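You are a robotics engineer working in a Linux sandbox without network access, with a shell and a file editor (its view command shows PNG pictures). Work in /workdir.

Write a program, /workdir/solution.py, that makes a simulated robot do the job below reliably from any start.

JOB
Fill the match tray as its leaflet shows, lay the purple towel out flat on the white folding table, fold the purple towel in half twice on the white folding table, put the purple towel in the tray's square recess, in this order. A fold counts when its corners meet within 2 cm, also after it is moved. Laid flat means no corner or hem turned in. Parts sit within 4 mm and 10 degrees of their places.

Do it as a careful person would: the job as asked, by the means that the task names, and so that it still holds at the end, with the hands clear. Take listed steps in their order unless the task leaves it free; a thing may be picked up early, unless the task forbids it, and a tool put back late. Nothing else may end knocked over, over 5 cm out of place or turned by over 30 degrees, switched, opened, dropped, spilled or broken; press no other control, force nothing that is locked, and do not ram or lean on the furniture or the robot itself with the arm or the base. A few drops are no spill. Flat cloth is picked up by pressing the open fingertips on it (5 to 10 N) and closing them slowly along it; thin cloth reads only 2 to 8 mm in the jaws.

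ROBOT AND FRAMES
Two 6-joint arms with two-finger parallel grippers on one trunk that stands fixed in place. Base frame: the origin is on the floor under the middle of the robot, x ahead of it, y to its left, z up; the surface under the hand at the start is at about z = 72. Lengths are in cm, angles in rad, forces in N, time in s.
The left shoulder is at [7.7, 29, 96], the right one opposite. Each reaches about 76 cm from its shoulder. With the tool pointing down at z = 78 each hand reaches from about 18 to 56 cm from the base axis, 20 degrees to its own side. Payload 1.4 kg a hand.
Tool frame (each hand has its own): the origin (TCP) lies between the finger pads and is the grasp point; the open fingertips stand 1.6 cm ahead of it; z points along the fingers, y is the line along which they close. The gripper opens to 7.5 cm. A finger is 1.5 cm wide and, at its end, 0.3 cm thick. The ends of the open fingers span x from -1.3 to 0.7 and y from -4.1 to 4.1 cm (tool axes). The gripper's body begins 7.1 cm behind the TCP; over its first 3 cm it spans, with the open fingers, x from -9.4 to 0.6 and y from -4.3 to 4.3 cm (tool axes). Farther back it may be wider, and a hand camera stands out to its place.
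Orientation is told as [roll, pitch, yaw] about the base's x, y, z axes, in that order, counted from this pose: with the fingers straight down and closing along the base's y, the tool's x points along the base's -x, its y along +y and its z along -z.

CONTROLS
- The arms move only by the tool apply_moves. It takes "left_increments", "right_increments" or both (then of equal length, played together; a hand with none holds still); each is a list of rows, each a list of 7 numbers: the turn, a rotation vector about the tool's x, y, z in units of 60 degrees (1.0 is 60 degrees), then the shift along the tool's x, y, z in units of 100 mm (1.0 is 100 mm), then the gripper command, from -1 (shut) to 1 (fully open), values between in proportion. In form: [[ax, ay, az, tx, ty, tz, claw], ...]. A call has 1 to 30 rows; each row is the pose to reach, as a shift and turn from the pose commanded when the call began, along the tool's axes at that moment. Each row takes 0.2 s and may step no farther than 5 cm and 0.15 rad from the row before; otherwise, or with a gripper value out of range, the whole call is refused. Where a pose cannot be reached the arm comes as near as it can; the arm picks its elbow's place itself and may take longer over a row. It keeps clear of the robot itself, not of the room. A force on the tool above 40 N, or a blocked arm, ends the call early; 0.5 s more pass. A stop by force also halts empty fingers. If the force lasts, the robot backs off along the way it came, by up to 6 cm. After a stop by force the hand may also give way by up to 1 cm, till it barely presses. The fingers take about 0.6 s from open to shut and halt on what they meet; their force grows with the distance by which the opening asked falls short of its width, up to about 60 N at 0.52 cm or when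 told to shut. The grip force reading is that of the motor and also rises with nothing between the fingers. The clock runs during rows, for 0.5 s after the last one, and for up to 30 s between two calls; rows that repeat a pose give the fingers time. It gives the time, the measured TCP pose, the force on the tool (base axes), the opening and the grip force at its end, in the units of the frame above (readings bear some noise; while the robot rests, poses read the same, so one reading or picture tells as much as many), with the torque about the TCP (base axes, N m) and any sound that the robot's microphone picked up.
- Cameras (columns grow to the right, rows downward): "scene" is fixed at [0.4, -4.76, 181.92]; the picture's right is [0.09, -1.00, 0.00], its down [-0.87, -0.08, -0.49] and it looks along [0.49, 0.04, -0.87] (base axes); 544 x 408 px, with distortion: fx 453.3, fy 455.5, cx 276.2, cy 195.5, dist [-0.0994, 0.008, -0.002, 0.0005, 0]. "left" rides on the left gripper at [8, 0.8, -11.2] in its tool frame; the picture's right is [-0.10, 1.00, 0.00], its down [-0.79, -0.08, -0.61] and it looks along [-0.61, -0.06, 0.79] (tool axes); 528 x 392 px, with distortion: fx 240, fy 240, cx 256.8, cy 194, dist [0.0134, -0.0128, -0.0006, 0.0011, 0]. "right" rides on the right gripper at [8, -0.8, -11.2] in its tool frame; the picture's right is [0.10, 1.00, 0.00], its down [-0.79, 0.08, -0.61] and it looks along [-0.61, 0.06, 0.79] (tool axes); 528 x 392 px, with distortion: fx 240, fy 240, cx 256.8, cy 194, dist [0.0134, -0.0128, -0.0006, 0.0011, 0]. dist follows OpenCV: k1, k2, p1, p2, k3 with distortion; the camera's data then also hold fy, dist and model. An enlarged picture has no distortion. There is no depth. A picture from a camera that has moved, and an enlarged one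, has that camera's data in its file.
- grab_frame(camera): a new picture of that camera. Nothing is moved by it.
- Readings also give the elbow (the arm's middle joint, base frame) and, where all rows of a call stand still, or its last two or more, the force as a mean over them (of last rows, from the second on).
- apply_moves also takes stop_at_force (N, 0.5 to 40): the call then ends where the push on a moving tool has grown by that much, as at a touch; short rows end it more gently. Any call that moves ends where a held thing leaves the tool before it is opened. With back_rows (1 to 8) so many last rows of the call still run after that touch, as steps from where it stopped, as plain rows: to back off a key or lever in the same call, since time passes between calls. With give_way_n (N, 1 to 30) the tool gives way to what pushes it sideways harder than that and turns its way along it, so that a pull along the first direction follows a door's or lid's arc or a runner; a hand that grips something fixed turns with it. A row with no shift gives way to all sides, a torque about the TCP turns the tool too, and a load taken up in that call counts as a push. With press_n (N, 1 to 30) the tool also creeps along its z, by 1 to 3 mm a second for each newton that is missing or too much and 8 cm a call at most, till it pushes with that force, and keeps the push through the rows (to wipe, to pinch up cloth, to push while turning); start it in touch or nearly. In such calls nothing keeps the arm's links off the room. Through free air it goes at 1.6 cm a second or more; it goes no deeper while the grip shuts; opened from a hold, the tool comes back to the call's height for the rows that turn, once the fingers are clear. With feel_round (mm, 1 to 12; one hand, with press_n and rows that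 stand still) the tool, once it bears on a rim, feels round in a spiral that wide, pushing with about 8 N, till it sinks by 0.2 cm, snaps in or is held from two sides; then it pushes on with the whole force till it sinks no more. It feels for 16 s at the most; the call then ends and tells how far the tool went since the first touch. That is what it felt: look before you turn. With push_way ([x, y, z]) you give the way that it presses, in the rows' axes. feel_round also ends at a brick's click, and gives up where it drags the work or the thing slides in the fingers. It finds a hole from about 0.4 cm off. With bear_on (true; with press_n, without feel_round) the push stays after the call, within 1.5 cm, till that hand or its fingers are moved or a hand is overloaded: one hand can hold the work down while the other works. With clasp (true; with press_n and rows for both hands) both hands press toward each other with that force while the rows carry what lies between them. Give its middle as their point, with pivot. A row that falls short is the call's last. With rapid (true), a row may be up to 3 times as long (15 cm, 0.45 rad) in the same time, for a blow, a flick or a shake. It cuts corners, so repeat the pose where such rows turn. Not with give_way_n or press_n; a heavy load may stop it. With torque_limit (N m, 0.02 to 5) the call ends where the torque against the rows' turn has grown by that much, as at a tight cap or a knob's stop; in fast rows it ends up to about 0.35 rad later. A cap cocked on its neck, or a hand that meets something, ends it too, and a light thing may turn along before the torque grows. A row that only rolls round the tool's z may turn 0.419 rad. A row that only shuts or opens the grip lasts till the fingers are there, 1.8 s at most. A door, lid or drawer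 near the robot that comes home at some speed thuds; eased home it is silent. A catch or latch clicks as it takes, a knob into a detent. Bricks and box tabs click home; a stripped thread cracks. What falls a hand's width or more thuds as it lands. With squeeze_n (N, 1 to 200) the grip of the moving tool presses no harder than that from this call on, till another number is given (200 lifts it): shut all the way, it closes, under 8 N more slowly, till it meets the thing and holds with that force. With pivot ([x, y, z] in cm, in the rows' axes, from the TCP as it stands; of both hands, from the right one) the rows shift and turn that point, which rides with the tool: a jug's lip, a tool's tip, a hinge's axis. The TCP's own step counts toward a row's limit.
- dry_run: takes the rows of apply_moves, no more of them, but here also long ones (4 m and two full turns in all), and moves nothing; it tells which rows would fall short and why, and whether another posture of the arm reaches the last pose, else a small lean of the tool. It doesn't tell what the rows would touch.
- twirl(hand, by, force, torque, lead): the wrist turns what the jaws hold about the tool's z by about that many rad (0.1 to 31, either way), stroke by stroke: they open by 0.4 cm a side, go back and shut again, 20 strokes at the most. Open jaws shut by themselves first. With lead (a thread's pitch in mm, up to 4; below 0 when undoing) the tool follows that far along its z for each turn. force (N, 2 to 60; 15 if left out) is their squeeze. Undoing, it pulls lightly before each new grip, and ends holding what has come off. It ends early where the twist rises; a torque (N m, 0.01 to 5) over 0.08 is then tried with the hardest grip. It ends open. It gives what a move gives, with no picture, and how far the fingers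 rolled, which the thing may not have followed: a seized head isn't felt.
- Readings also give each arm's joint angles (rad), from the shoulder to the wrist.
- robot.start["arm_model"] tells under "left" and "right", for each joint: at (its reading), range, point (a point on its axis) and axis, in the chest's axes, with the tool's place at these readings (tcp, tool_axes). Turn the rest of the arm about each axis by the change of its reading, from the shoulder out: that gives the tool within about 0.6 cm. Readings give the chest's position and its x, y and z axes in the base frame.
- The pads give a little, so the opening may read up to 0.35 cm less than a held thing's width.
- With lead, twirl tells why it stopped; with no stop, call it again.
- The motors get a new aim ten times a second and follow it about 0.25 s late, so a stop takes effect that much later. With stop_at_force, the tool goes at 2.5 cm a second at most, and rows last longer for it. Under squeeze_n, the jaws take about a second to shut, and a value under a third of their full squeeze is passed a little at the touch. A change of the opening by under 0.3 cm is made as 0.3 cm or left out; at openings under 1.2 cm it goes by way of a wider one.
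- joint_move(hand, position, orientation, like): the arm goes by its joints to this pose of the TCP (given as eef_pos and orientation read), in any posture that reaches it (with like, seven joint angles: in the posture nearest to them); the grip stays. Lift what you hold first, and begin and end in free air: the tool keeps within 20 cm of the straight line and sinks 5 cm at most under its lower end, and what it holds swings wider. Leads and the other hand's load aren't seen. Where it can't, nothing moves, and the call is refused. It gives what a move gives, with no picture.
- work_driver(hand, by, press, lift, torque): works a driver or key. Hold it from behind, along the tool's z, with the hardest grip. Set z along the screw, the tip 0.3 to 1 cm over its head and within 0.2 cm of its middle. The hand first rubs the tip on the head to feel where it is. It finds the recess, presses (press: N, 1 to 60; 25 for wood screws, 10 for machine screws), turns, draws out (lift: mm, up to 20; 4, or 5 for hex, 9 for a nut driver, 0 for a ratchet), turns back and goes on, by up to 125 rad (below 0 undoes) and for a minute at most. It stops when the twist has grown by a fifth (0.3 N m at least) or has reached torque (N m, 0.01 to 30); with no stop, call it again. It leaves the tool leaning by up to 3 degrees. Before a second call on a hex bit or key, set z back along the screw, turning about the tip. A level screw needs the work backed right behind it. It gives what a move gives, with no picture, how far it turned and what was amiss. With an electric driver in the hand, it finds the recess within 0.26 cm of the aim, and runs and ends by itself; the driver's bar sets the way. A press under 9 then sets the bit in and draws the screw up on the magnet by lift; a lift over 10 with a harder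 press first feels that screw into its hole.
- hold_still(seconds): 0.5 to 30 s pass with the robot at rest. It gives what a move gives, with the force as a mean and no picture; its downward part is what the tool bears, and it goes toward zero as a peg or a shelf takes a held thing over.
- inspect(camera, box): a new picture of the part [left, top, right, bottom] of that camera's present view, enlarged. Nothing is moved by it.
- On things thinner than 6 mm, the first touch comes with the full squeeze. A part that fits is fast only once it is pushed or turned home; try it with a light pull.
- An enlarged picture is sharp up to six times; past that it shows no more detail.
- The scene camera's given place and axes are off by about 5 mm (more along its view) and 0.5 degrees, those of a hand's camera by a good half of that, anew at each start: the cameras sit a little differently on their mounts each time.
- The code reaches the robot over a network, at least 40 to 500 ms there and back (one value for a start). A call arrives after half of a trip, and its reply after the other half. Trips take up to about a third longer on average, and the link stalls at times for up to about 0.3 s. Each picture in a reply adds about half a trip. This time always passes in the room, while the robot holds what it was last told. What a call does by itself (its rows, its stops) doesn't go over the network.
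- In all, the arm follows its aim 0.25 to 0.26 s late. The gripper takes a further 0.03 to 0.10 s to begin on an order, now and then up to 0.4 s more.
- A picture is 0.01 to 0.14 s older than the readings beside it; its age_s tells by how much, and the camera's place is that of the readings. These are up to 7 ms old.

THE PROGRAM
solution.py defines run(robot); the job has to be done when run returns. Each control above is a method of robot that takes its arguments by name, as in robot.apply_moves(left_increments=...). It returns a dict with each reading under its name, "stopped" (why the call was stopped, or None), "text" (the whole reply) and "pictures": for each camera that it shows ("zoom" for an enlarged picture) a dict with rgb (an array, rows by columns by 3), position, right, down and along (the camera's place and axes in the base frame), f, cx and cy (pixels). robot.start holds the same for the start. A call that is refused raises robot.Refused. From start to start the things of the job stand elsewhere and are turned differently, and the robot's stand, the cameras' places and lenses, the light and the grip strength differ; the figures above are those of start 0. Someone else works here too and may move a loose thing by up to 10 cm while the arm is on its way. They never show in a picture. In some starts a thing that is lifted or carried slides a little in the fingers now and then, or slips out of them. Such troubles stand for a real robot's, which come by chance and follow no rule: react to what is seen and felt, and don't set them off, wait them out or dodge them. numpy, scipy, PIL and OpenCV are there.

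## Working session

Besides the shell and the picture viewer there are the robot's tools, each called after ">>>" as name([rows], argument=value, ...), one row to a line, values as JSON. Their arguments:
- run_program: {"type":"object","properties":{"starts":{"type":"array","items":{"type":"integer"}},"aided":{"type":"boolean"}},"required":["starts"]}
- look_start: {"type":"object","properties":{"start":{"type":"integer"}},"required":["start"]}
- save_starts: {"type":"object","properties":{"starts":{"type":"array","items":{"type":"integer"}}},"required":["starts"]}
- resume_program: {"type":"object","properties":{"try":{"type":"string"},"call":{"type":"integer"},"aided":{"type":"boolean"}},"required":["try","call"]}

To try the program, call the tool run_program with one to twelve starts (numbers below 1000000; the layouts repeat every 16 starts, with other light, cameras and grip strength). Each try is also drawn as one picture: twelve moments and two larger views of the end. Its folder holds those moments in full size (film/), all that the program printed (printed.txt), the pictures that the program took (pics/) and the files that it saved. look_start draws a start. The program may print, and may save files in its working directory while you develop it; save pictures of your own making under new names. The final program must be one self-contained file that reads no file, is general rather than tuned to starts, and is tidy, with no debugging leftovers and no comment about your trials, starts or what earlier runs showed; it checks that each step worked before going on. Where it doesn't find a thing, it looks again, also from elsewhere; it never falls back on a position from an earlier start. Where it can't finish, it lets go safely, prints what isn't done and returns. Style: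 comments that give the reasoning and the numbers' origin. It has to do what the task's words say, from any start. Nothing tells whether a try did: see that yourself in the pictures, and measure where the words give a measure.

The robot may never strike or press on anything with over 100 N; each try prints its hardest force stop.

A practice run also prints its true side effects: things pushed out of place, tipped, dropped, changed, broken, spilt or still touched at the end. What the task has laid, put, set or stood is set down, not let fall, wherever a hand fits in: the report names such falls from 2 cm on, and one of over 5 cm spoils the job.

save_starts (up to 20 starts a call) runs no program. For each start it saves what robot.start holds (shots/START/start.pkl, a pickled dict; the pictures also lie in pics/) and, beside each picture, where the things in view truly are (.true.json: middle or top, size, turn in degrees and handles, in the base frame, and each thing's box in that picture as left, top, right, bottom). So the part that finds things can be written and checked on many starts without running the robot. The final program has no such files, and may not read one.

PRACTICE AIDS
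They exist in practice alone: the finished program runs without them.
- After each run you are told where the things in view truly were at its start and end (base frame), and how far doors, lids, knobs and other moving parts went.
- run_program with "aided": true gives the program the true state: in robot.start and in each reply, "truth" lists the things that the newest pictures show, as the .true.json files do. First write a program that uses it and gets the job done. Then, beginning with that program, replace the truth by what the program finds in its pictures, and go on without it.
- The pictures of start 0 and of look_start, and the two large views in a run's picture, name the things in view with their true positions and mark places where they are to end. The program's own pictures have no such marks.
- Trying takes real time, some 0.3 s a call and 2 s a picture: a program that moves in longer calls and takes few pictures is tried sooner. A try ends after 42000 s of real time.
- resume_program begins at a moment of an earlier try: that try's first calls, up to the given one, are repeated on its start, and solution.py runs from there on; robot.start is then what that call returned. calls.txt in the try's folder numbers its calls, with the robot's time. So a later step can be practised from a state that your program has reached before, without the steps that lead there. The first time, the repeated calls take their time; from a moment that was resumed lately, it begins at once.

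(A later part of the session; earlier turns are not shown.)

```bash
cd /workdir && cat src/10_base.py src/20_rig.py
```

```text
"""Fill the match tray, lay the towel flat, fold it twice and put it in the tray's recess.

Lengths are in cm and angles in rad, in the base frame. The program first calibrates both arms and all three
cameras on the empty tray. After that it finds every thing afresh before it touches it, and looks at the result
of every step.
"""
import copy
import itertools
import math

import cv2
import numpy as np
from scipy.ndimage import gaussian_filter1d, minimum_filter1d
from scipy.optimize import least_squares
from scipy.spatial.transform import Rotation

TABLE = 72.0                        # height of the table top, as the task gives it
UP = np.array([0.0, 0.0, 1.0])
DOWN = np.diag([-1.0, 1.0, -1.0])   # the tool's axes with the fingers straight down
SIDES = ('left', 'right')
DEG = math.pi / 180


class Trouble(Exception):
    """A step did not work out; the text says which."""


# ---------------------------------------------------------------------------------------------------- geometry

def norm(v):
    return float(np.linalg.norm(v))


def unit(v):
    return np.asarray(v, float) / max(norm(v), 1e-9)


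def wrap(angle, period=2 * math.pi):
    return (angle + period / 2) % period - period / 2


def rot(vector):
    return cv2.Rodrigues(np.array(vector, float))[0]


def rotvec(matrix):
    return Rotation.from_matrix(matrix).as_rotvec()


def at(point, z):
    """The point moved to the height z."""
    return np.array([point[0], point[1], z], float)


def heading(v):
    return math.atan2(v[1], v[0])


def toward(angle):
    return np.array([math.cos(angle), math.sin(angle), 0.0])


def attitude(yaw, tilt=0.0):
    """Tool axes with the jaws level, the fingers leaning by tilt from straight down toward the heading yaw."""
    return rot([0, 0, yaw]) @ rot([0, -tilt, 0]) @ DOWN


def hand_yaw(R):
    return heading(R[:, 1]) - math.pi / 2


# -------------------------------------------------------------------------------------------------- kinematics
# The lengths and ranges are those of robot.start["arm_model"], put into closed form: turret, shoulder, elbow,
# wrist pitch, wrist swing and roll. The TCP lies HAND_OFFSET beside the roll axis.

SHOULDER = {'left': np.array([6.0, 30.0, 96.0]), 'right': np.array([6.0, -30.0, 96.0])}
TURRET, UPPER, FORE, FORE_BEND, WRIST, HAND, HAND_OFFSET = 2.0, 26.4, 25.23, 0.2403, 7.4, 16.63, 4.4
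LIMITS = np.array([[-2.5, 2.5], [-1.535, 2.059], [0.035, 3.054], [-1.535, 1.535], [-1.535, 1.535], [-2.059, 2.059]])


def solve(side, p, R):
    """The joint angles for a tool pose, and how far the arm is stretched (1 is straight)."""
    x, z = R[:, 0], R[:, 2]
    w = p - HAND_OFFSET * x - HAND * z - SHOULDER[side]
    turret = math.atan2(w[1], w[0])
    c, s = math.cos(turret), math.sin(turret)
    pitch = math.atan2(z[0] * c + z[1] * s, z[2]) % (2 * math.pi)
    swing = math.asin(max(-1.0, min(1.0, z[1] * c - z[0] * s)))
    r = w[0] * c + w[1] * s - TURRET - WRIST * math.sin(pitch)
    h = w[2] - WRIST * math.cos(pitch)
    d = math.hypot(r, h)
    bend = math.acos(max(-1.0, min(1.0, (d * d - UPPER ** 2 - FORE ** 2) / (2 * UPPER * FORE))))
    shoulder = math.atan2(r, h) - math.atan2(FORE * math.sin(bend), UPPER + FORE * math.cos(bend))
    elbow = bend + FORE_BEND
    axis = np.array([c * math.cos(pitch), s * math.cos(pitch), -math.sin(pitch)])
    roll = math.atan2(-(axis @ R[:, 1]), axis @ x)
    return np.array([turret, shoulder, elbow, wrap(pitch - shoulder - elbow), swing, roll]), d / (UPPER + FORE)


def skeleton(side, q):
    """Shoulder, elbow, wrist, the root of the hand and the TCP as points, and the tool's axes."""
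    out = toward(q[0])
    points = [SHOULDER[side] + TURRET * out]
    for length, angle in (UPPER, q[1]), (FORE, q[1] + q[2] - FORE_BEND), (WRIST, q[1] + q[2] + q[3]):
        points.append(points[-1] + length * (out * math.sin(angle) + UP * math.cos(angle)))
    R = rot([0, 0, q[0]]) @ rot([0, q[1] + q[2] + q[3], 0]) @ rot([-q[4], 0, 0]) @ rot([0, 0, q[5]])
    return np.array(points + [points[-1] + HAND * R[:, 2] + HAND_OFFSET * R[:, 0]]), R


def forward(side, q):
    points, R = skeleton(side, q)
    return points[-1], R


def ease(t):
    return 0.3 * t + 0.7 * t * t * (3 - 2 * t)


def glide(start, end, step=3.0, rows=1):
    """Rows (place, axes, opening) along the straight line between two such poses, eased at both ends.

    step is the mean travel in a row of 0.2 s; the ease makes the fastest row 1.35 times as long.
    """
    turn = rotvec(start[1].T @ end[1])
    n = max(rows, math.ceil(norm(end[0] - start[0]) / step), math.ceil(norm(turn) / min(0.095, step / 15)))
    return [(start[0] + t * (end[0] - start[0]), start[1] @ rot(t * turn), start[2] + t * (end[2] - start[2]))
            for t in ease(np.arange(1, n + 1) / n)]


# ---------------------------------------------------------------------------------------------------- pictures

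def table_white(rgb):
    """The colour of the white table in a picture, which is the largest bright grey thing in it."""
    pixels = rgb.reshape(-1, 3).astype(np.float32)
    low, high = pixels.min(1), pixels.max(1)
    return np.median(pixels[(low >= np.percentile(low, 80)) & (high - low < 0.3 * high)], 0)


def sample(image, pixels, outside=0.0):
    """The image's values at pixel positions of any shape."""
    flat = np.asarray(pixels, np.float32).reshape(-1, 2)
    count = len(flat)
    grid = np.resize(flat, (count // 1000 + 1, 1000, 2))    # remap takes no more than 32767 columns
    values = cv2.remap(image, grid[..., 0], grid[..., 1], cv2.INTER_LINEAR, borderValue=(outside,) * 3)
    return values.reshape((-1,) + image.shape[2:])[:count].reshape(np.shape(pixels)[:-1] + image.shape[2:])


def ramp(values, low, high):
    return np.clip((values - low) / (high - low), 0, 1)


class View:
    """A picture, scaled so that the table is white (1, 1, 1), with the place c and the axes R of its camera."""

    def __init__(self, picture, white):
        self.rgb = picture['rgb'].astype(np.float32) / white
        self.size = np.array(self.rgb.shape[1::-1])
        self.c = np.array(picture['position'], float)
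        u, _, v = np.linalg.svd(np.array([picture['right'], picture['down'], picture['along']], float).T)
        self.R = u @ v
        self.f = float(picture['f'])
        self.K = np.array([[self.f, 0, picture['cx']], [0, picture.get('fy', self.f), picture['cy']], [0, 0, 1.0]])
        self.dist = np.array(picture.get('dist', np.zeros(5)), float)
        self.smooth = cv2.GaussianBlur(self.rgb, (0, 0), 0.7)
        self.hsv = cv2.cvtColor(self.smooth, cv2.COLOR_RGB2HSV)
        self.hidden = np.zeros(self.rgb.shape[:2], np.uint8)    # where the robot itself is in the way

    def moved(self, change):
        """The same picture, its camera turned by change[:3] and shifted by change[3:]."""
        other = copy.copy(self)
        other.R, other.c = rot(change[:3]) @ self.R, self.c + change[3:6]
        return other

    def project(self, points):
        q = (np.asarray(points, float) - self.c) @ self.R
        depth = np.maximum(q[..., 2], 0.5)
        x, y = q[..., 0] / depth, q[..., 1] / depth
        if self.dist.any():
            k1, k2, p1, p2, k3 = self.dist
            r2 = np.minimum(x * x + y * y, 2.2)     # outside the picture the lens polynomial folds back
            g = 1 + r2 * (k1 + r2 * (k2 + r2 * k3))
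            x, y = x * g + 2 * p1 * x * y + p2 * (r2 + 2 * x * x), y * g + p1 * (r2 + 2 * y * y) + 2 * p2 * x * y
        return np.stack([self.K[0, 0] * x + self.K[0, 2], self.K[1, 1] * y + self.K[1, 2]], -1)

    def rays(self, pixels):
        pixels = np.asarray(pixels, float)
        flat = cv2.undistortPoints(pixels.reshape(-1, 1, 2).copy(), self.K, self.dist)[:, 0]
        rays = np.c_[flat, np.ones(len(flat))] @ self.R.T
        return (rays / np.linalg.norm(rays, axis=1, keepdims=True)).reshape(pixels.shape[:-1] + (3,))

    def on_plane(self, pixels, z):
        rays = self.rays(pixels)
        return self.c + rays * ((z - self.c[2]) / np.minimum(rays[..., 2], -1e-3))[..., None]

    def shows(self, pixels, margin=3):
        return ((pixels >= margin) & (pixels <= self.size - 1 - margin)).all(-1)

    def scale(self, point):
        """Pixels per cm at a point."""
        return self.f / max((np.asarray(point) - self.c) @ self.R[:, 2], 1.0)

    def tint(self, hue, spread, saturation, value=0.15):
        """0 to 1 for each pixel: its hue is within spread of hue (degrees), and it is that vivid and bright."""
        h, s, v = cv2.split(self.hsv)
        return (ramp(abs(wrap(h - hue, 360)), spread + 2, spread - 2) * ramp(s, saturation - 0.06, saturation + 0.06)
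                * ramp(v, value - 0.04, value + 0.04)).astype(np.float32)


class Chart:
    """A square grid on a level plane, to look at pictures from straight above. Rows go along x, columns along y."""

    def __init__(self, low, high, cell):
        self.low, self.cell = np.array(low[:2], float), cell
        axes = [np.arange(low[i], high[i], cell) for i in (0, 1)]
        self.xy = np.stack(np.meshgrid(*axes, indexing='ij'), -1)

    def draw(self, view, image, z, outside=0.0):
        return sample(image, view.project(np.dstack([self.xy, np.full(self.xy.shape[:2], z)])), outside)

    def pixels(self, points):
        return ((np.asarray(points)[..., :2] - self.low) / self.cell)[..., ::-1]

    def places(self, pixels):
        return np.asarray(pixels, float)[..., ::-1] * self.cell + self.low


# ------------------------------------------------------------------------------------------------------ the rig

OPEN = 7.5
# Friction holds a joint until its command leads the reading by this much, going down and going up
# (measured with small steps of each joint; the values are kept up to date as the arm moves).
DEAD_BAND = np.array([[-4.5, -16.0, -9.0, -9.0, -9.0, -6.0], [4.5, 11.5, 7.0, 8.0, 9.0, 6.0]]) / 1000
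STIFFNESS = np.array([60.0, 61.0, 60.0, 19.0, 19.0, 19.0])     # N m per rad of lead, from pressing on the table
# The outline of an open finger in the tool's axes, measured on enlarged side views of the gripper:
# z, the least and the greatest x, and the thickness there.
FINGER = np.array([[1.6, -0.45, 0.65, 0.3], [-1.0, -2.9, 0.7, 0.8], [-3.0, -4.8, 0.75, 1.5], [-4.2, -6.3, 0.8, 1.9],
                   [-5.3, -9.5, 0.8, 2.2], [-6.3, -9.5, 0.8, 2.3]])
TIP = FINGER[0, 0]


def finger_corners(opening, sign):
    return np.array([[x, sign * (opening / 2 + y), z] for z, x0, x1, thick in FINGER for x in (x0, x1)
                     for y in (0, thick)])


class Arm:
    """One arm. Its poses are true ones: the readings plus the joint offsets and the shift found by calibration."""

    def __init__(self, side, start):
        self.side = side
        self.offset, self.shift = np.zeros(6), np.zeros(3)
        self.band = DEAD_BAND.copy()
        self.opening = OPEN
        self.take(start)
        self.first_read = self.read
        self.picture = start['pictures'][side]
        self.white = table_white(self.picture['rgb'])
        view = View(self.picture, self.white)
        p, R = self.command = forward(side, self.read)
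        self.eye, self.eye_axes = (view.c - p) @ R, R.T @ view.R
        self.command_known = False

    def take(self, reply):
        """Keeps a reply's readings. The tool's pose has more digits than the joint angles, so they come from it."""
        R = Rotation.from_euler('xyz', reply[self.side + '_orientation']).as_matrix() @ DOWN
        self.read = solve(self.side, np.array(reply[self.side + '_eef_pos'], float), R)[0]
        self.gap = float(reply[self.side + '_finger_gap'])
        self.force = np.array(reply.get(self.side + '_mean force', reply[self.side + '_ft_force']), float)

    def pose_at(self, read):
        p, R = forward(self.side, read + self.offset)
        return p + self.shift, R

    def joints(self, p, R):
        """What the joints read at a true pose, and how far the arm is stretched there."""
        q, stretch = solve(self.side, p - self.shift, R)
        return q - self.offset, stretch

    @property
    def pose(self):
        return (*self.pose_at(self.read), self.opening)

    def slack(self, p, R):
        """How far (rad) a pose is from the nearest joint limit or from the straight arm; below 0 it is out of reach."""
        q, stretch = self.joints(p, R)
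        return min((q - LIMITS[:, 0]).min(), (LIMITS[:, 1] - q).min(), (0.995 - stretch) * 8)

    def eased(self, p, R):
        """The axes R, with the fingers leaning outward as much more as the wrist's range and the arm's length need."""
        for _ in range(25):
            q, stretch = self.joints(p, R)
            excess = max((q[3] - LIMITS[3, 1] + 0.03) / 3, (stretch - 0.993) * 2)
            if excess < 3e-4:
                break
            R = rot(min(excess, 0.1) * toward(q[0] - math.pi / 2)) @ R
        return R

    def pushing(self, p, R, force):
        """The pose to ask for so that the tool, stopped at (p, R), pushes with this force. The joints are springs."""
        q = self.joints(p, R)[0]
        levers = np.array([self.pose_at(q + 1e-4 * joint)[0] - self.pose_at(q)[0] for joint in np.eye(6)]) / 1e-2
        return self.pose_at(q + levers @ force / STIFFNESS)

    def path(self, *stops, step=3.0, rows=1):
        """Rows from the present pose through the stops, each (place, axes) or (place, axes, opening)."""
        result = [self.pose]
        for stop in stops:
            result += glide(result[-1], (np.asarray(stop[0], float), *stop[1:], result[-1][2])[:3], step, rows)
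        return result[1:]

    def swing(self, p, R, opening=None, start=None):
        """Rows to a pose with all joints turning evenly, for long ways through free air."""
        start = start or self.pose
        q0, q1 = (self.joints(place, self.eased(place, axes))[0] for place, axes in (start[:2], (p, R)))
        coarse = [self.pose_at(q0 + t * (q1 - q0)) for t in np.linspace(0, 1, 7)]
        n = math.ceil(sum(max(norm(b[0] - a[0]) / 3.4, norm(rotvec(a[1].T @ b[1])) / 0.1)
                          for a, b in zip(coarse, coarse[1:]))) + 1
        poses = [self.pose_at(q0 + ease(t) * (q1 - q0)) for t in np.arange(1, n + 1) / n]
        floor = min(start[0][2], p[2])
        return [(at(place, max(place[2], floor)), axes, start[2] if opening is None else opening) for place, axes in poses]

    def commands(self, rows):
        """The poses to command for these rows: each joint leads by its dead band in the way that it turns."""
        low, high = self.band
        lead = np.clip(solve(self.side, *self.command)[0] - self.read, low, high)
        before, result = self.read, []
        for p, R, opening in rows:
            q = self.joints(p, self.eased(p, R))[0]
            lead = np.clip(lead + (q - before) / 0.003 * (high - low), low, high)
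            result.append((*forward(self.side, np.clip(q + lead, *(0.995 * LIMITS.T))), opening))
            before = q
        return result

    def learn(self, before):
        """After a free move, what a joint still lags behind its command is the edge of its dead band."""
        lead = solve(self.side, *self.command)[0] - self.read
        for j, moved in enumerate(self.read - before):
            edge = int(moved > 0)
            if 0.003 < abs(moved) < 0.12 and abs(lead[j] - self.band[edge, j]) < 0.008:
                self.band[edge, j] += 0.35 * (lead[j] - self.band[edge, j])

    def camera(self, p, R, view=None):
        """A view (by default a blank one) with its camera where it is when the tool has this pose."""
        view = copy.copy(view or View(self.picture, self.white))
        view.c, view.R = p + R @ self.eye, R @ self.eye_axes
        return view

    def finger_mask(self, view, grow=0.15):
        """Where the fingers and the gripper's body cover a picture of this hand, with a margin of grow cm."""
        mask = np.zeros(view.rgb.shape[:2], np.uint8)
        local = self.camera(np.zeros(3), np.eye(3), view)
        body = np.array(list(itertools.product((-9.5, 0.9), (-6.5, 6.5), (-6.0, -9.0))))
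        pieces = [finger_corners(self.gap, sign)[i:i + 8] for sign in (-1, 1) for i in range(0, 20, 4)]
        for corners in pieces + [body]:
            cv2.fillConvexPoly(mask, cv2.convexHull(np.round(local.project(corners)).astype(np.int32)), 1)
        size = 2 * round(grow * local.scale(np.zeros(3))) + 1
        return cv2.dilate(mask, np.ones((size, size), np.uint8))


class Rig:
    """The robot: two arms and three cameras."""

    def __init__(self, robot):
        self.robot = robot
        self.arms = {side: Arm(side, robot.start) for side in SIDES}
        picture = robot.start['pictures']['scene']
        self.white = table_white(picture['rgb'])
        self.scene = View(picture, self.white)

    def take(self, reply):
        for arm in self.arms.values():
            arm.take(reply)
        return reply

    def move(self, paths, touching=False, **options):
        """Plays the rows of one or both arms, {arm: rows}. Returns why it stopped early, or None."""
        count = max(len(rows) for rows in paths.values())
        tracks = {arm: [(*arm.command, arm.opening)] + arm.commands(rows + rows[-1:] * (count - len(rows)))
                  for arm, rows in paths.items()}
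        i = 1
        while i < len(next(iter(tracks.values()))):
            # The lead can make a row longer than the 5 cm and 0.15 rad allowed; such rows are halved.
            if any(norm(t[i][0] - t[i - 1][0]) > 4.9 or norm(rotvec(t[i][1].T @ t[i - 1][1])) > 0.135
                   for t in tracks.values()):
                for track in tracks.values():
                    track.insert(i, halfway(track[i - 1], track[i]))
            else:
                i += 1
        before = {arm: arm.read for arm in paths}
        done = 1
        while done < i:
            # A call ends after 30 rows, or at 1.4 rad from its start, where turn vectors begin to overstate a step.
            end = done + 1
            while end < min(i, done + 30) and all(norm(rotvec(t[done - 1][1].T @ t[end][1])) < 1.4
                                                  for t in tracks.values()):
                end += 1
            stopped = self.play({arm: track[done:end] for arm, track in tracks.items()}, touching, options)
            if stopped:
                return stopped
            done = end
        if not touching:
            for arm in paths:
                arm.learn(before[arm])
        return None

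    def play(self, tracks, touching, options):
        for arm, track in tracks.items():
            p0, R0 = arm.command
            options = {**options, arm.side + '_increments': [
                [*map(float, rotvec(R0.T @ R) / (60 * DEG)), *map(float, (p - p0) @ R0 / 10),
                 float(np.clip(2 * opening / OPEN - 1, -1, 1))] for p, R, opening in track]}
        stopped = self.take(self.robot.apply_moves(**options))['stopped']
        for arm, track in tracks.items():
            arm.command, arm.opening = track[-1][:2], track[-1][2]
            if not touching and abs(solve(arm.side, *arm.command)[0] - arm.read).max() > 0.08:
                stopped = stopped or 'fell short'
        for arm in tracks:
            if stopped:
                # The robot has changed the commanded pose by itself; it lies near the reading.
                arm.command, arm.command_known = forward(arm.side, arm.read + arm.band.mean(0)), False
        return stopped

    def renew(self, arm):
        """Makes the commanded pose known exactly, by commanding the present one outright. For free air only."""
        if not arm.command_known:
            p, R = forward(arm.side, arm.read)
            angles = Rotation.from_matrix(R @ DOWN).as_euler('xyz')
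            try:
                self.take(self.robot.joint_move(hand=arm.side, position=p.tolist(), orientation=angles.tolist()))
            except self.robot.Refused:
                return
            arm.command, arm.command_known = (p, R), True

    def settle(self, arm, p, R, within=0.15, tries=2):
        """Trims the last millimetres that friction has left."""
        for _ in range(tries):
            now = arm.pose
            if norm(now[0] - p) < within and norm(rotvec(now[1].T @ R)) < 0.02:
                break
            self.move({arm: arm.path((p, R), step=0.6, rows=2)})

    def look(self, arm=None, around=None, margin=0.0):
        """A new picture of a hand's camera, or of the scene camera; enlarged around some points if they are given."""
        name = arm.side if arm else 'scene'
        whole = arm.camera(*arm.pose[:2]) if arm else self.scene
        box = None
        if around is not None:
            pixels = np.clip(whole.project(np.reshape(around, (-1, 3))), 0, whole.size)
            grow = margin * whole.scale(np.reshape(around, (-1, 3)).mean(0))
            # Enlarging adds detail up to six times; the box gets the picture's own shape and stays inside it.
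            half = max(((np.ptp(pixels, axis=0) / 2 + grow) / whole.size).max(), 0.5 / 6) * whole.size
            if half[0] < 0.42 * whole.size[0]:
                middle = np.clip((pixels.min(0) + pixels.max(0)) / 2, half, whole.size - half)
                box = [int(round(value)) for value in (*(middle - half), *(middle + half))]
        if box:
            picture = self.robot.inspect(camera=name, box=box)['pictures']['zoom']
        else:
            picture = self.robot.grab_frame(camera=name)['pictures'][name]
        view = View(picture, arm.white if arm else self.white)
        view.c, view.R = whole.c, whole.R
        view.hidden = arm.finger_mask(view) if arm else self.arms_mask(view)
        return view

    def arms_mask(self, view, postures=None):
        """Where the arms cover a scene picture, drawn as rows of balls that hold links, motors and hand cameras."""
        mask = np.zeros(view.rgb.shape[:2], np.uint8)
        for arm, read in (postures or {arm: arm.read for arm in self.arms.values()}).items():
            points, R = skeleton(arm.side, read + arm.offset)
            points += arm.shift
            tcp = points[-1]
            links = [(points[0] - 10 * UP, points[0], 4.5), (points[0], points[1], 5.0), (points[1], points[2], 6.0),
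                     (points[2], points[3], 6.0), (points[3], tcp + R @ [-4.4, 0, -8], 4.0),
                     (tcp + R @ [-4.4, 0, -5], tcp + R @ [-4.4, 0, -8], 7.0), (tcp + R @ [0, 4, 1], tcp + R @ [0, -4, 1], 1.5),
                     (tcp + R @ [-4.4, 0, -12.5], tcp + R @ [8.8, 0, -12.1], 2.0)]
            for a, b, radius in links:
                beads = np.linspace(a, b, 2 + int(2 * norm(b - a) / radius))
                for bead, pixel in zip(beads, np.clip(view.project(beads), -9000, 9000).astype(int).tolist()):
                    if unit(bead - view.c) @ view.R[:, 2] > 0.4:
                        cv2.circle(mask, pixel, int(min(radius * view.scale(bead), 2000)) + 1, 1, -1)
        return mask

    def park(self, *arms, clear=None):
        """Swings arms out to their own sides; given points, to where they hide the least of the ground between them."""
        paths = {}
        for arm in arms:
            yaws = np.array([70, 40, 5] if clear is not None else [70]) * DEG * (1 if arm.side == 'left' else -1)
            poses = [(at(SHOULDER[arm.side] + 26 * toward(yaw), 97.0), attitude(yaw, 10 * DEG)) for yaw in yaws]
            if clear is not None:
                ground = np.zeros(self.scene.rgb.shape[:2], np.uint8)
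                cv2.fillConvexPoly(ground, cv2.convexHull(self.scene.project(clear).astype(np.int32)), 1)
                poses.sort(key=lambda pose: round(
                    20 * (ground & self.arms_mask(self.scene, {arm: arm.joints(*pose)[0]})).sum()
                    / max(ground.sum(), 1)))
            if norm(poses[0][0] - arm.pose[0]) > 2:
                paths[arm] = self.over(arm, *poses[0])
        if paths:
            self.move(paths)

    def over(self, arm, p, R, opening=None, height=85.0):
        """Rows that rise to a height above everything on the table, swing across and come straight down to a pose."""
        def aloft(place, axes):
            stops = [place + max(0.0, height - place[2]) * way_up(axes)]
            if stops[0][0] < 32 and stops[0][2] < 92:
                stops.append(np.array([32, *stops[0][1:]]))     # the hand turns only where it can't meet the shelf
            return stops

        start, p = arm.pose, np.asarray(p, float)
        if norm((p - start[0])[:2]) < 3 and norm(rotvec(R.T @ start[1])) < 0.2:
            return arm.path((p, R, start[2] if opening is None else opening))
        rows = arm.path(*[(stop, start[1]) for stop in aloft(*start[:2]) if norm(stop - start[0]) > 1])
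        *down, top = [p] + [stop for stop in aloft(p, R) if norm(stop - p) > 0.5]
        rows += arm.swing(top, R, opening, rows[-1] if rows else None)
        for stop in reversed(down):
            rows += glide(rows[-1], (stop, R, rows[-1][2]), 2.5, 2)
        return rows

    def go(self, arm, p, R, opening=None, height=85.0):
        """Takes one arm to a pose by way of free air, after parking the other one."""
        self.park(*(other for other in self.arms.values() if other is not arm))
        self.renew(arm)
        return self.move({arm: self.over(arm, p, R, opening, height)})

    def grip(self, openings, rows=1, **options):
        """Moves only the fingers, {arm: opening}."""
        return self.play({arm: [(*arm.command, opening)] * rows for arm, opening in openings.items()}, True, options)


def way_up(R):
    """The step for each cm of rise: straight up, but out from under the shelf if the fingers lean toward the robot."""
    return np.array([max(0.0, R[0, 2] / R[2, 2]), 0.0, 1.0])


def halfway(a, b):
    return (a[0] + b[0]) / 2, a[1] @ rot(rotvec(a[1].T @ b[1]) / 2), b[2]
```

```bash
cd /workdir && cat src/30_tray.py
```

```text
# -------------------------------------------------------------------------------------------------- edge fitting

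def search_edges(view, outline, reach, contrast):
    """Looks for a model's edges in a picture, up to reach (cm) across each of them.

    outline holds points, their tangents and the directions that lead out of the thing. contrast(inner, outer, deep)
    rates a step between two colours, given the pixels a little farther inside as well. Returns which points were
    found, their pixels and the edges' normals in the picture.
    """
    points, tangents, outward = outline
    pixels = view.project(points)
    normals = (view.project(points + 0.02 * tangents) - pixels)[:, ::-1] * [1, -1]
    normals *= np.sign(((view.project(points + 0.02 * outward) - pixels) * normals).sum(1, keepdims=True))
    normals /= np.maximum(np.linalg.norm(normals, axis=1, keepdims=True), 1e-9)
    span = max(reach * view.scale(points.mean(0)), 2.5)
    steps = np.linspace(-span, span, 2 * min(int(span * 3), 40) + 1)
    line = pixels[:, None] + normals[:, None] * steps[None, :, None]
    half = normals[:, None] * max(0.8, span / 30)
    strength = contrast(sample(view.smooth, line - half), sample(view.smooth, line + half), line - 3 * half)
    strength *= view.shows(line) & (sample(view.hidden, line) == 0)
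    best = np.clip(strength.argmax(1), 1, len(steps) - 2)
    a, b, c = (strength[np.arange(len(points)), best + k] for k in (-1, 0, 1))
    found = (b > 0.04) & (b >= np.maximum(a, c)) & (np.minimum(a, c) > 0) & (sample(view.hidden, pixels) == 0)
    shift = steps[best] + (steps[1] - steps[0]) * (c - a) / (2 * np.maximum(2 * b - a - c, 1e-6))
    return found, pixels + normals * shift[:, None], normals


def fit_edges(model, guess, spread, reaches, contrast):
    """Fits model(x) -> (view, outline) to the picture's edges; spread tells how far x may be from its guess.

    Returns x, and the share of the outline's points in sight that lie on an edge.
    """
    x = guess = np.array(guess, float)
    for reach in reaches:
        view, outline = model(x)
        found, pixels, normals = search_edges(view, outline, reach, contrast)
        scale = view.scale(outline[0].mean(0))
        grain = max(0.5, 0.015 * scale)     # how well one edge point is known, in pixels

        def misfit(x):
            view, outline = model(x)
            return np.r_[((view.project(outline[0]) - pixels) * normals).sum(1)[found] / grain, (x - guess) / spread]

        def loss(z):
            # Edge points that are far off are outliers and lose their weight; the guess keeps its pull.
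            k = np.r_[np.full(found.sum(), max(1.0, reach * scale / 6 / grain) ** 2), np.full(len(x), 1e6)]
            return np.array([k * np.log1p(z / k), 1 / (1 + z / k), np.zeros(len(z))])

        result = least_squares(misfit, x, loss=loss, x_scale=spread, max_nfev=12)
        x = result.x
    view, outline = model(x)
    pixels = view.project(outline[0])
    in_sight = (view.shows(pixels) & (sample(view.hidden, pixels) == 0)).sum()
    return x, (abs(result.fun[:-len(x)]) < 2.5).sum() / max(in_sight, min(0.3 * len(pixels), 36))


def ring(centre, radius, count):
    """The outline of a level circle."""
    outward = np.array([toward(2 * math.pi * (i + 0.5) / count) for i in range(count)])
    return np.array([centre + radius * outward, np.cross(UP, outward), outward])


def oblong(centre, half, step, yaw=0.0):
    """The outline of a level rectangle, without its very corners."""
    sides = []
    for i in range(4):
        out, along = toward(yaw + i * math.pi / 2), toward(yaw + (i + 1) * math.pi / 2)
        length = half[1 - i % 2]
        shares = np.linspace(-1, 1, max(4, round(2 * length / step))) * (length - min(0.4, 0.25 * length))
        sides += [[centre + half[i % 2] * out + share * along, along, out] for share in shares]
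    return np.array(sides).transpose(1, 0, 2)


# ----------------------------------------------------------------------------------------------------- the tray
# In the tray's own axes u runs along it toward the pockets and v to the left. The measures were taken from enlarged
# pictures. Each hole is (u, v, radius or half width, square or not), named after what the leaflet puts in it.

TRAY_HALF, TRAY_TOP, TRAY_FLOOR = (16.8, 10.6), TABLE + 1.8, TABLE + 0.4
RECESS_U, RECESS_HALF = -6.5, (9.5, 9.8)
HOLES = {'white ball': (6.8, 7.0, 2.2, False), 'red ball': (6.8, 0.0, 2.2, False),
         'yellow ball': (6.8, -7.0, 2.2, False), 'blue chalk': (13.8, 8.5, 1.3, True),
         'green chalk': (13.8, 4.1, 1.3, True), 'timer': (13.8, -0.2, 1.3, False), 'pick': (13.8, -4.1, 0.9, False),
         'shaper': (13.8, -8.3, 1.5, False)}


def tray_outline():
    """All edges of the tray's top in its own axes, and which of them are the outer ones."""
    inner = [oblong(at((RECESS_U, 0), TRAY_TOP), RECESS_HALF, 0.7)]
    for u, v, size, square in HOLES.values():
        centre = at((u, v), TRAY_TOP)
        inner.append(oblong(centre, (size, size), 0.4) if square else ring(centre, size, 24))
    inner = np.concatenate(inner, 1) * np.array([1, 1, -1])[:, None, None]
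    edges = np.concatenate([inner, oblong(at((0, 0), TRAY_TOP), TRAY_HALF, 0.7)], 1)
    return edges, np.arange(edges.shape[1]) >= inner.shape[1]


def woodiness(view):
    return view.tint(24, 13, 0.33, 0.16)


class Tray:
    EDGES, OUTER = tray_outline()

    def __init__(self, x, y, yaw):
        self.centre, self.yaw, self.axes = np.array([x, y, 0.0]), yaw, rot([0, 0, yaw])

    def point(self, u, v, z=TRAY_TOP):
        return self.centre + self.axes @ [u, v, z]

    def local(self, points):
        return (np.asarray(points) - self.centre) @ self.axes

    def corners(self):
        return np.array([self.point(i * TRAY_HALF[0], j * TRAY_HALF[1]) for i in (-1, 1) for j in (-1, 1)])

    @staticmethod
    def spot(view, near=None):
        """The tray's rough pose, by laying its pattern of wood and felt over the picture at every turn; or None."""
        cell = 0.5
        chart = Chart(near.centre - 38, near.centre + 38, cell) if near else Chart((-10, -90), (110, 90), cell)
        seen = 1 - view.hidden.astype(np.float32)
        layers = [chart.draw(view, seen * layer, TRAY_TOP) for layer in (
            woodiness(view), view.tint(131, 24, 0.2, 0.1), ramp(view.hsv[..., 2], 0.5, 0.6) * (view.hsv[..., 1] < 0.15))]
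        grid = Chart((-22, -22), (22.01, 22.01), cell).xy

        def match(yaw):
            u, v = np.moveaxis(grid @ rot([0, 0, yaw])[:2, :2], -1, 0)
            outside = np.maximum(abs(u) - TRAY_HALF[0], abs(v) - TRAY_HALF[1])
            felt = (abs(u - RECESS_U) < RECESS_HALF[0]) & (abs(v) < RECESS_HALF[1])
            for hole in HOLES.values():
                felt |= np.hypot(u - hole[0], v - hole[1]) < hole[2]
            body, rim = outside < 0, (outside > 0) & (outside < 2)
            wood = body & ~felt
            patterns = wood - 0.5 * felt - 0.5 * rim, 1.0 * felt - wood - 0.5 * rim, 0.3 * rim - body
            brown, green, white = (cv2.filter2D(layer, -1, np.float32(pattern) * cell ** 2, borderType=cv2.BORDER_CONSTANT)
                                   for layer, pattern in zip(layers, patterns))
            # Green alone may be a shirt, so it counts only as far as there is wood with it.
            _, best, _, pixel = cv2.minMaxLoc(brown + np.minimum(green, 3 * brown) + white)
            return best, *chart.places(pixel), yaw

        best = max(map(match, near.yaw + np.arange(-5, 6) * 8 * DEG if near else np.arange(45) * 8 * DEG))
        best = max(map(match, best[3] + np.arange(-3, 4) * 1.5 * DEG))
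        return Tray(*best[1:]) if best[0] > 150 else None      # the whole tray has 712 cm2

    def fit(self, view, turn, shift, reaches):
        """The view with its camera moved so that the tray, where it is taken to be, meets its edges in the picture.

        turn and shift tell how far the camera may be off. Also returns how much of the outline fits.
        """
        edges = self.EDGES @ self.axes.T
        edges[0] += self.centre
        # Where the tray's outer wall shows, its top edge is wood against wood.
        used = ~(self.OUTER & (((view.c - edges[0]) * edges[2]).sum(1) > -1))
        edges, outer, wood = edges[:, used], self.OUTER[used, None], view.tint(18, 26, 0.13, 0.1)    # glare pales it

        def contrast(inner, beyond, deep):
            # Wood is redder than felt and shadow, and far less blue than the table.
            return np.where(outer, (beyond - inner)[..., 2], (inner - beyond)[..., 0]) * (sample(wood, deep) > 0.5)

        change, quality = fit_edges(lambda x: (view.moved(x), edges), np.zeros(6), np.repeat([turn, shift], 3),
                                    reaches, contrast)
        return view.moved(change), quality

    def as_seen(self, view, fitted):
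        """Where the tray is if the camera is at view's place, given the view fitted to this tray."""
        turn = view.R @ fitted.R.T
        middle = view.c + turn @ (self.point(0, 0) - fitted.c)
        return Tray(middle[0], middle[1], heading(turn @ self.axes[:, 0]))


# -------------------------------------------------------------------------------------------------- calibration

APEX = np.array([0.68, 0.13, 1.53])     # the point of a fingertip that stands out in its hand's picture (y past the pad)
WIDE = (1.3, 0.9, 0.5, 0.3, 0.15)       # search reaches (cm) after a rough guess


def vantage(arm, target, yaw, tilt, distance, off_axis=17 * DEG):
    """The tool pose that shows a point from that far away; by default where the fingers leave the picture free."""
    R = attitude(yaw, tilt)
    return target - R @ (distance * np.array([-math.sin(off_axis), 0, math.cos(off_axis)]) + arm.eye), R


def bare_table(view):
    """A chart of the table, and on it how far (cm) each place is from anything that is not plain, white table."""
    chart = Chart((10, -70), (75, 80), 0.5)
    bare = (view.hsv[..., 2] > 0.55) & (view.hsv[..., 1] < 0.2) & (view.hidden == 0)
    bare = np.pad(chart.draw(view, bare.astype(np.float32), TABLE) > 0.6, 1).astype(np.uint8)
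    return chart, cv2.distanceTransform(bare, cv2.DIST_L2, 5)[1:-1, 1:-1] * chart.cell


def fingertips(rig, arm):
    """Where the two open fingertips are in their hand's picture; None unless both stand against something plain."""
    p, R, _ = arm.pose
    apexes = [APEX * [1, sign, 1] + [0, sign * arm.gap / 2, 0] for sign in (-1, 1)]
    view = arm.camera(np.zeros(3), np.eye(3), rig.look(arm, [p + R @ apex for apex in apexes], 1.6))
    value, pixels = view.hsv[..., 2], []
    grid = np.stack(np.meshgrid(*map(np.arange, view.size)), -1)
    for apex in apexes:
        expected, scale = view.project(apex), view.scale(apex)
        ahead = unit(view.project(apex + [0.05, 0, 0.1]) - expected)
        near = np.linalg.norm(grid - expected, axis=-1) < 1.4 * scale
        dark, bright = np.percentile(value[near], [4, 60])
        finger = (near & (value < (dark + bright) / 2)).astype(np.uint8)
        contours = cv2.findContours(finger, cv2.RETR_EXTERNAL, cv2.CHAIN_APPROX_NONE)[0]
        if bright - dark < 0.2 or not contours:
            return None
        contour = max(contours, key=cv2.contourArea)[:, 0].astype(float)
        reach = contour @ ahead
        tip = contour[reach > reach.max() - 0.06 * scale].mean(0)
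        tip += ahead * (reach.max() + 0.5 - tip @ ahead)
        # A true tip is a wedge of about 100 degrees with nothing else dark around it.
        around = np.linalg.norm(grid - tip, axis=-1) < 0.5 * scale
        if norm(tip - expected) > 1.1 * scale or not 0.23 < finger[around].mean() < 0.34:
            return None
        pixels.append(tip)
    # A shift of the camera moves both tips alike.
    apart = np.diff(pixels - view.project(apexes), axis=0)[0] / view.scale(apexes[0])
    return (view, np.array(apexes), np.array(pixels)) if abs(apart[0]) < 0.55 and abs(apart[1]) < 0.2 else None


def measure_fingertips(rig, arm, chart, room):
    """Holds the open fingers over the barest stretches of table until their tips have been measured."""
    options = []
    for turn, reach, tilt in itertools.product(range(-70, 71, 10), range(34, 66, 4), (0, 20)):
        target = at(SHOULDER[arm.side] + reach * toward(turn * DEG), TABLE)
        p, R = vantage(arm, target, turn * DEG, tilt * DEG, 29 + tilt / 2, 30 * DEG)
        if arm.slack(p, R) > 0.1 and p[0] > 27:
            behind = [target + k * (8 + tilt / 8) * R[:, 1] for k in (-1, 1)]
            options.append((min(sample(room, chart.pixels(behind)).min(), 8) - 0.02 * reach, p, R))
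    options.sort(key=lambda option: -option[0])
    for _, p, R in options[:12:3]:
        rig.go(arm, p, R, OPEN)
        tips = fingertips(rig, arm)
        if tips:
            return tips
    return None


def tray_postures(rig, arm, tray):
    """Safe tool poses that show the tray, near ones first, and as unlike each other as may be."""
    target = tray.point(2, 0)
    radial = heading(target - SHOULDER[arm.side])
    poses = []
    for distance in 29, 36, 44, 52, 60:
        for turn, tilt in itertools.product((0, -25, 25, -55, 55), (0, 12, 24, 36, 45)):
            p, R = vantage(arm, target, radial + turn * DEG, tilt * DEG, distance)
            if (85 < p[2] < 99 and arm.slack(p, R) > 0.12 and (p + R @ arm.eye)[2] > 93 and p[0] > 24
                    and tray.local(p)[0] < 12):
                poses.append((p, R))
        if len(poses) >= 10:
            break
    postures = np.array([arm.joints(*pose)[0] * [2, 2, 2, 1, 1, 0.6] for pose in poses])
    order = [0] if poses else []
    while len(order) < min(len(poses), 7):
        order.append(int(np.linalg.norm(postures[:, None] - postures[order], axis=-1).min(1).argmax()))
    return [poses[i] for i in order]


def calibrate(rig):
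    """Finds the joints' offsets, the three cameras' true places and the tray, all from pictures of the tray.

    The readings are off by up to 6 degrees, but nearly all of that is one constant for each joint.
    """
    left, right = rig.arms.values()
    tray = Tray.spot(rig.look())
    rig.park(left, right, clear=tray and tray.corners())
    overview = rig.look()
    tray = (Tray.spot(overview) or tray or search_with_hand(rig, right, Tray.spot)
            or search_with_hand(rig, left, Tray.spot))
    if tray is None:
        raise Trouble('the tray was not found')
    scene = rig.look(None, tray.corners(), 4.0)
    fitted, scene_quality = tray.fit(scene, 0.01, 0.7, WIDE)
    if scene_quality > 0.4:
        tray = tray.as_seen(scene, fitted)
    tips, sights = {}, []
    for arm in left, right:
        tips[arm] = measure_fingertips(rig, arm, *bare_table(overview))
        count = 0
        for p, R in tray_postures(rig, arm, tray):
            rig.go(arm, p, R)
            view = rig.look(arm, tray.corners(), 4.0)
            rough = Tray.spot(view, tray)
            if rough:
                fitted, quality = rough.fit(view, 0.08, 2.0, WIDE)
                if quality > 0.5:
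                    sights.append((arm, arm.read, rough.local(fitted.c), rough.axes.T @ fitted.R))
                    count += 1
            if count == 3:
                break
        if count < 2:
            raise Trouble(f'the {arm.side} camera could not measure the tray')
    tray = adjust(rig, tray, sights, tips)
    fitted, quality = tray.fit(scene, 0.01, 0.7, WIDE)
    if quality > 0.4:
        rig.scene.c, rig.scene.R = fitted.c, fitted.R
    return tray


def adjust(rig, tray, sights, tips):
    """Solves for the tray's pose and, for each arm, its joint offsets, its camera's place and the TCP's error."""
    arms = list(rig.arms.values())
    first = np.array([*tray.centre[:2], tray.yaw] + [0.0] * 30)
    # How far each may be off, as the task describes them: degrees at the wrist, yet only millimetres at the TCP.
    spread = np.array([0.9, 0.9, 0.009] + 2 * ([0.01] + [0.02] * 2 + [0.035] * 3 + [0.3] * 3 + [0.005] * 3 + [0.25] * 3))

    def unpack(x):
        copies = {arm: copy.copy(arm) for arm in arms}
        for (arm, other), own in zip(copies.items(), x[3:].reshape(2, 15)):
            other.offset, other.eye, other.eye_axes = own[:6], arm.eye + own[6:9], rot(own[9:12]) @ arm.eye_axes
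            other.shift = own[12:] + forward(arm.side, arm.first_read)[0] - forward(arm.side, arm.first_read + own[:6])[0]
        return Tray(*x[:3]), copies

    def misfit(x):
        tray, copies = unpack(x)
        errors = []
        for arm, read, place, axes in sights:
            p, R = copies[arm].pose_at(read)
            eye, eye_axes = p + R @ copies[arm].eye, R @ copies[arm].eye_axes
            sight = (TRAY_TOP * UP - place) @ axes
            # The joints' play leaves 1.2 mm and 0.25 degrees unexplained; a far, slanting view tells less.
            far = max(1.0, (norm(sight) / 30) ** 2)
            errors += [(eye + eye_axes @ sight - tray.point(0, 0)) / (0.12 + 0.002 * norm(sight) * far),
                       rotvec(tray.axes @ axes @ eye_axes.T) / (0.0045 * far)]
        for arm in arms:
            if tips[arm]:
                view, apexes, pixels = tips[arm]
                view = copies[arm].camera(np.zeros(3), np.eye(3), view)
                errors.append((view.project(apexes) - pixels).ravel() / view.scale(apexes[0]) / 0.015)
        errors = np.concatenate(errors)
        return np.r_[(x - first) / spread, errors / (1 + (errors / 3) ** 2) ** 0.25]     # outliers count for less

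    tray, copies = unpack(least_squares(misfit, first, x_scale=spread).x)
    for arm, other in copies.items():
        arm.offset, arm.shift, arm.eye, arm.eye_axes = other.offset, other.shift, other.eye, other.eye_axes
    return tray


def search_with_hand(rig, arm, find):
    """Sweeps a hand's camera over the table until find(view) gives something."""
    result = None
    for turn in 0, 35, 70:
        yaw = (turn - 10) * DEG * (-1 if arm.side == 'left' else 1)
        rig.go(arm, at(SHOULDER[arm.side] + 38 * toward(yaw), 97.0), attitude(yaw, 15 * DEG))
        result = find(rig.look(arm))
        if result:
            break
    return result
```

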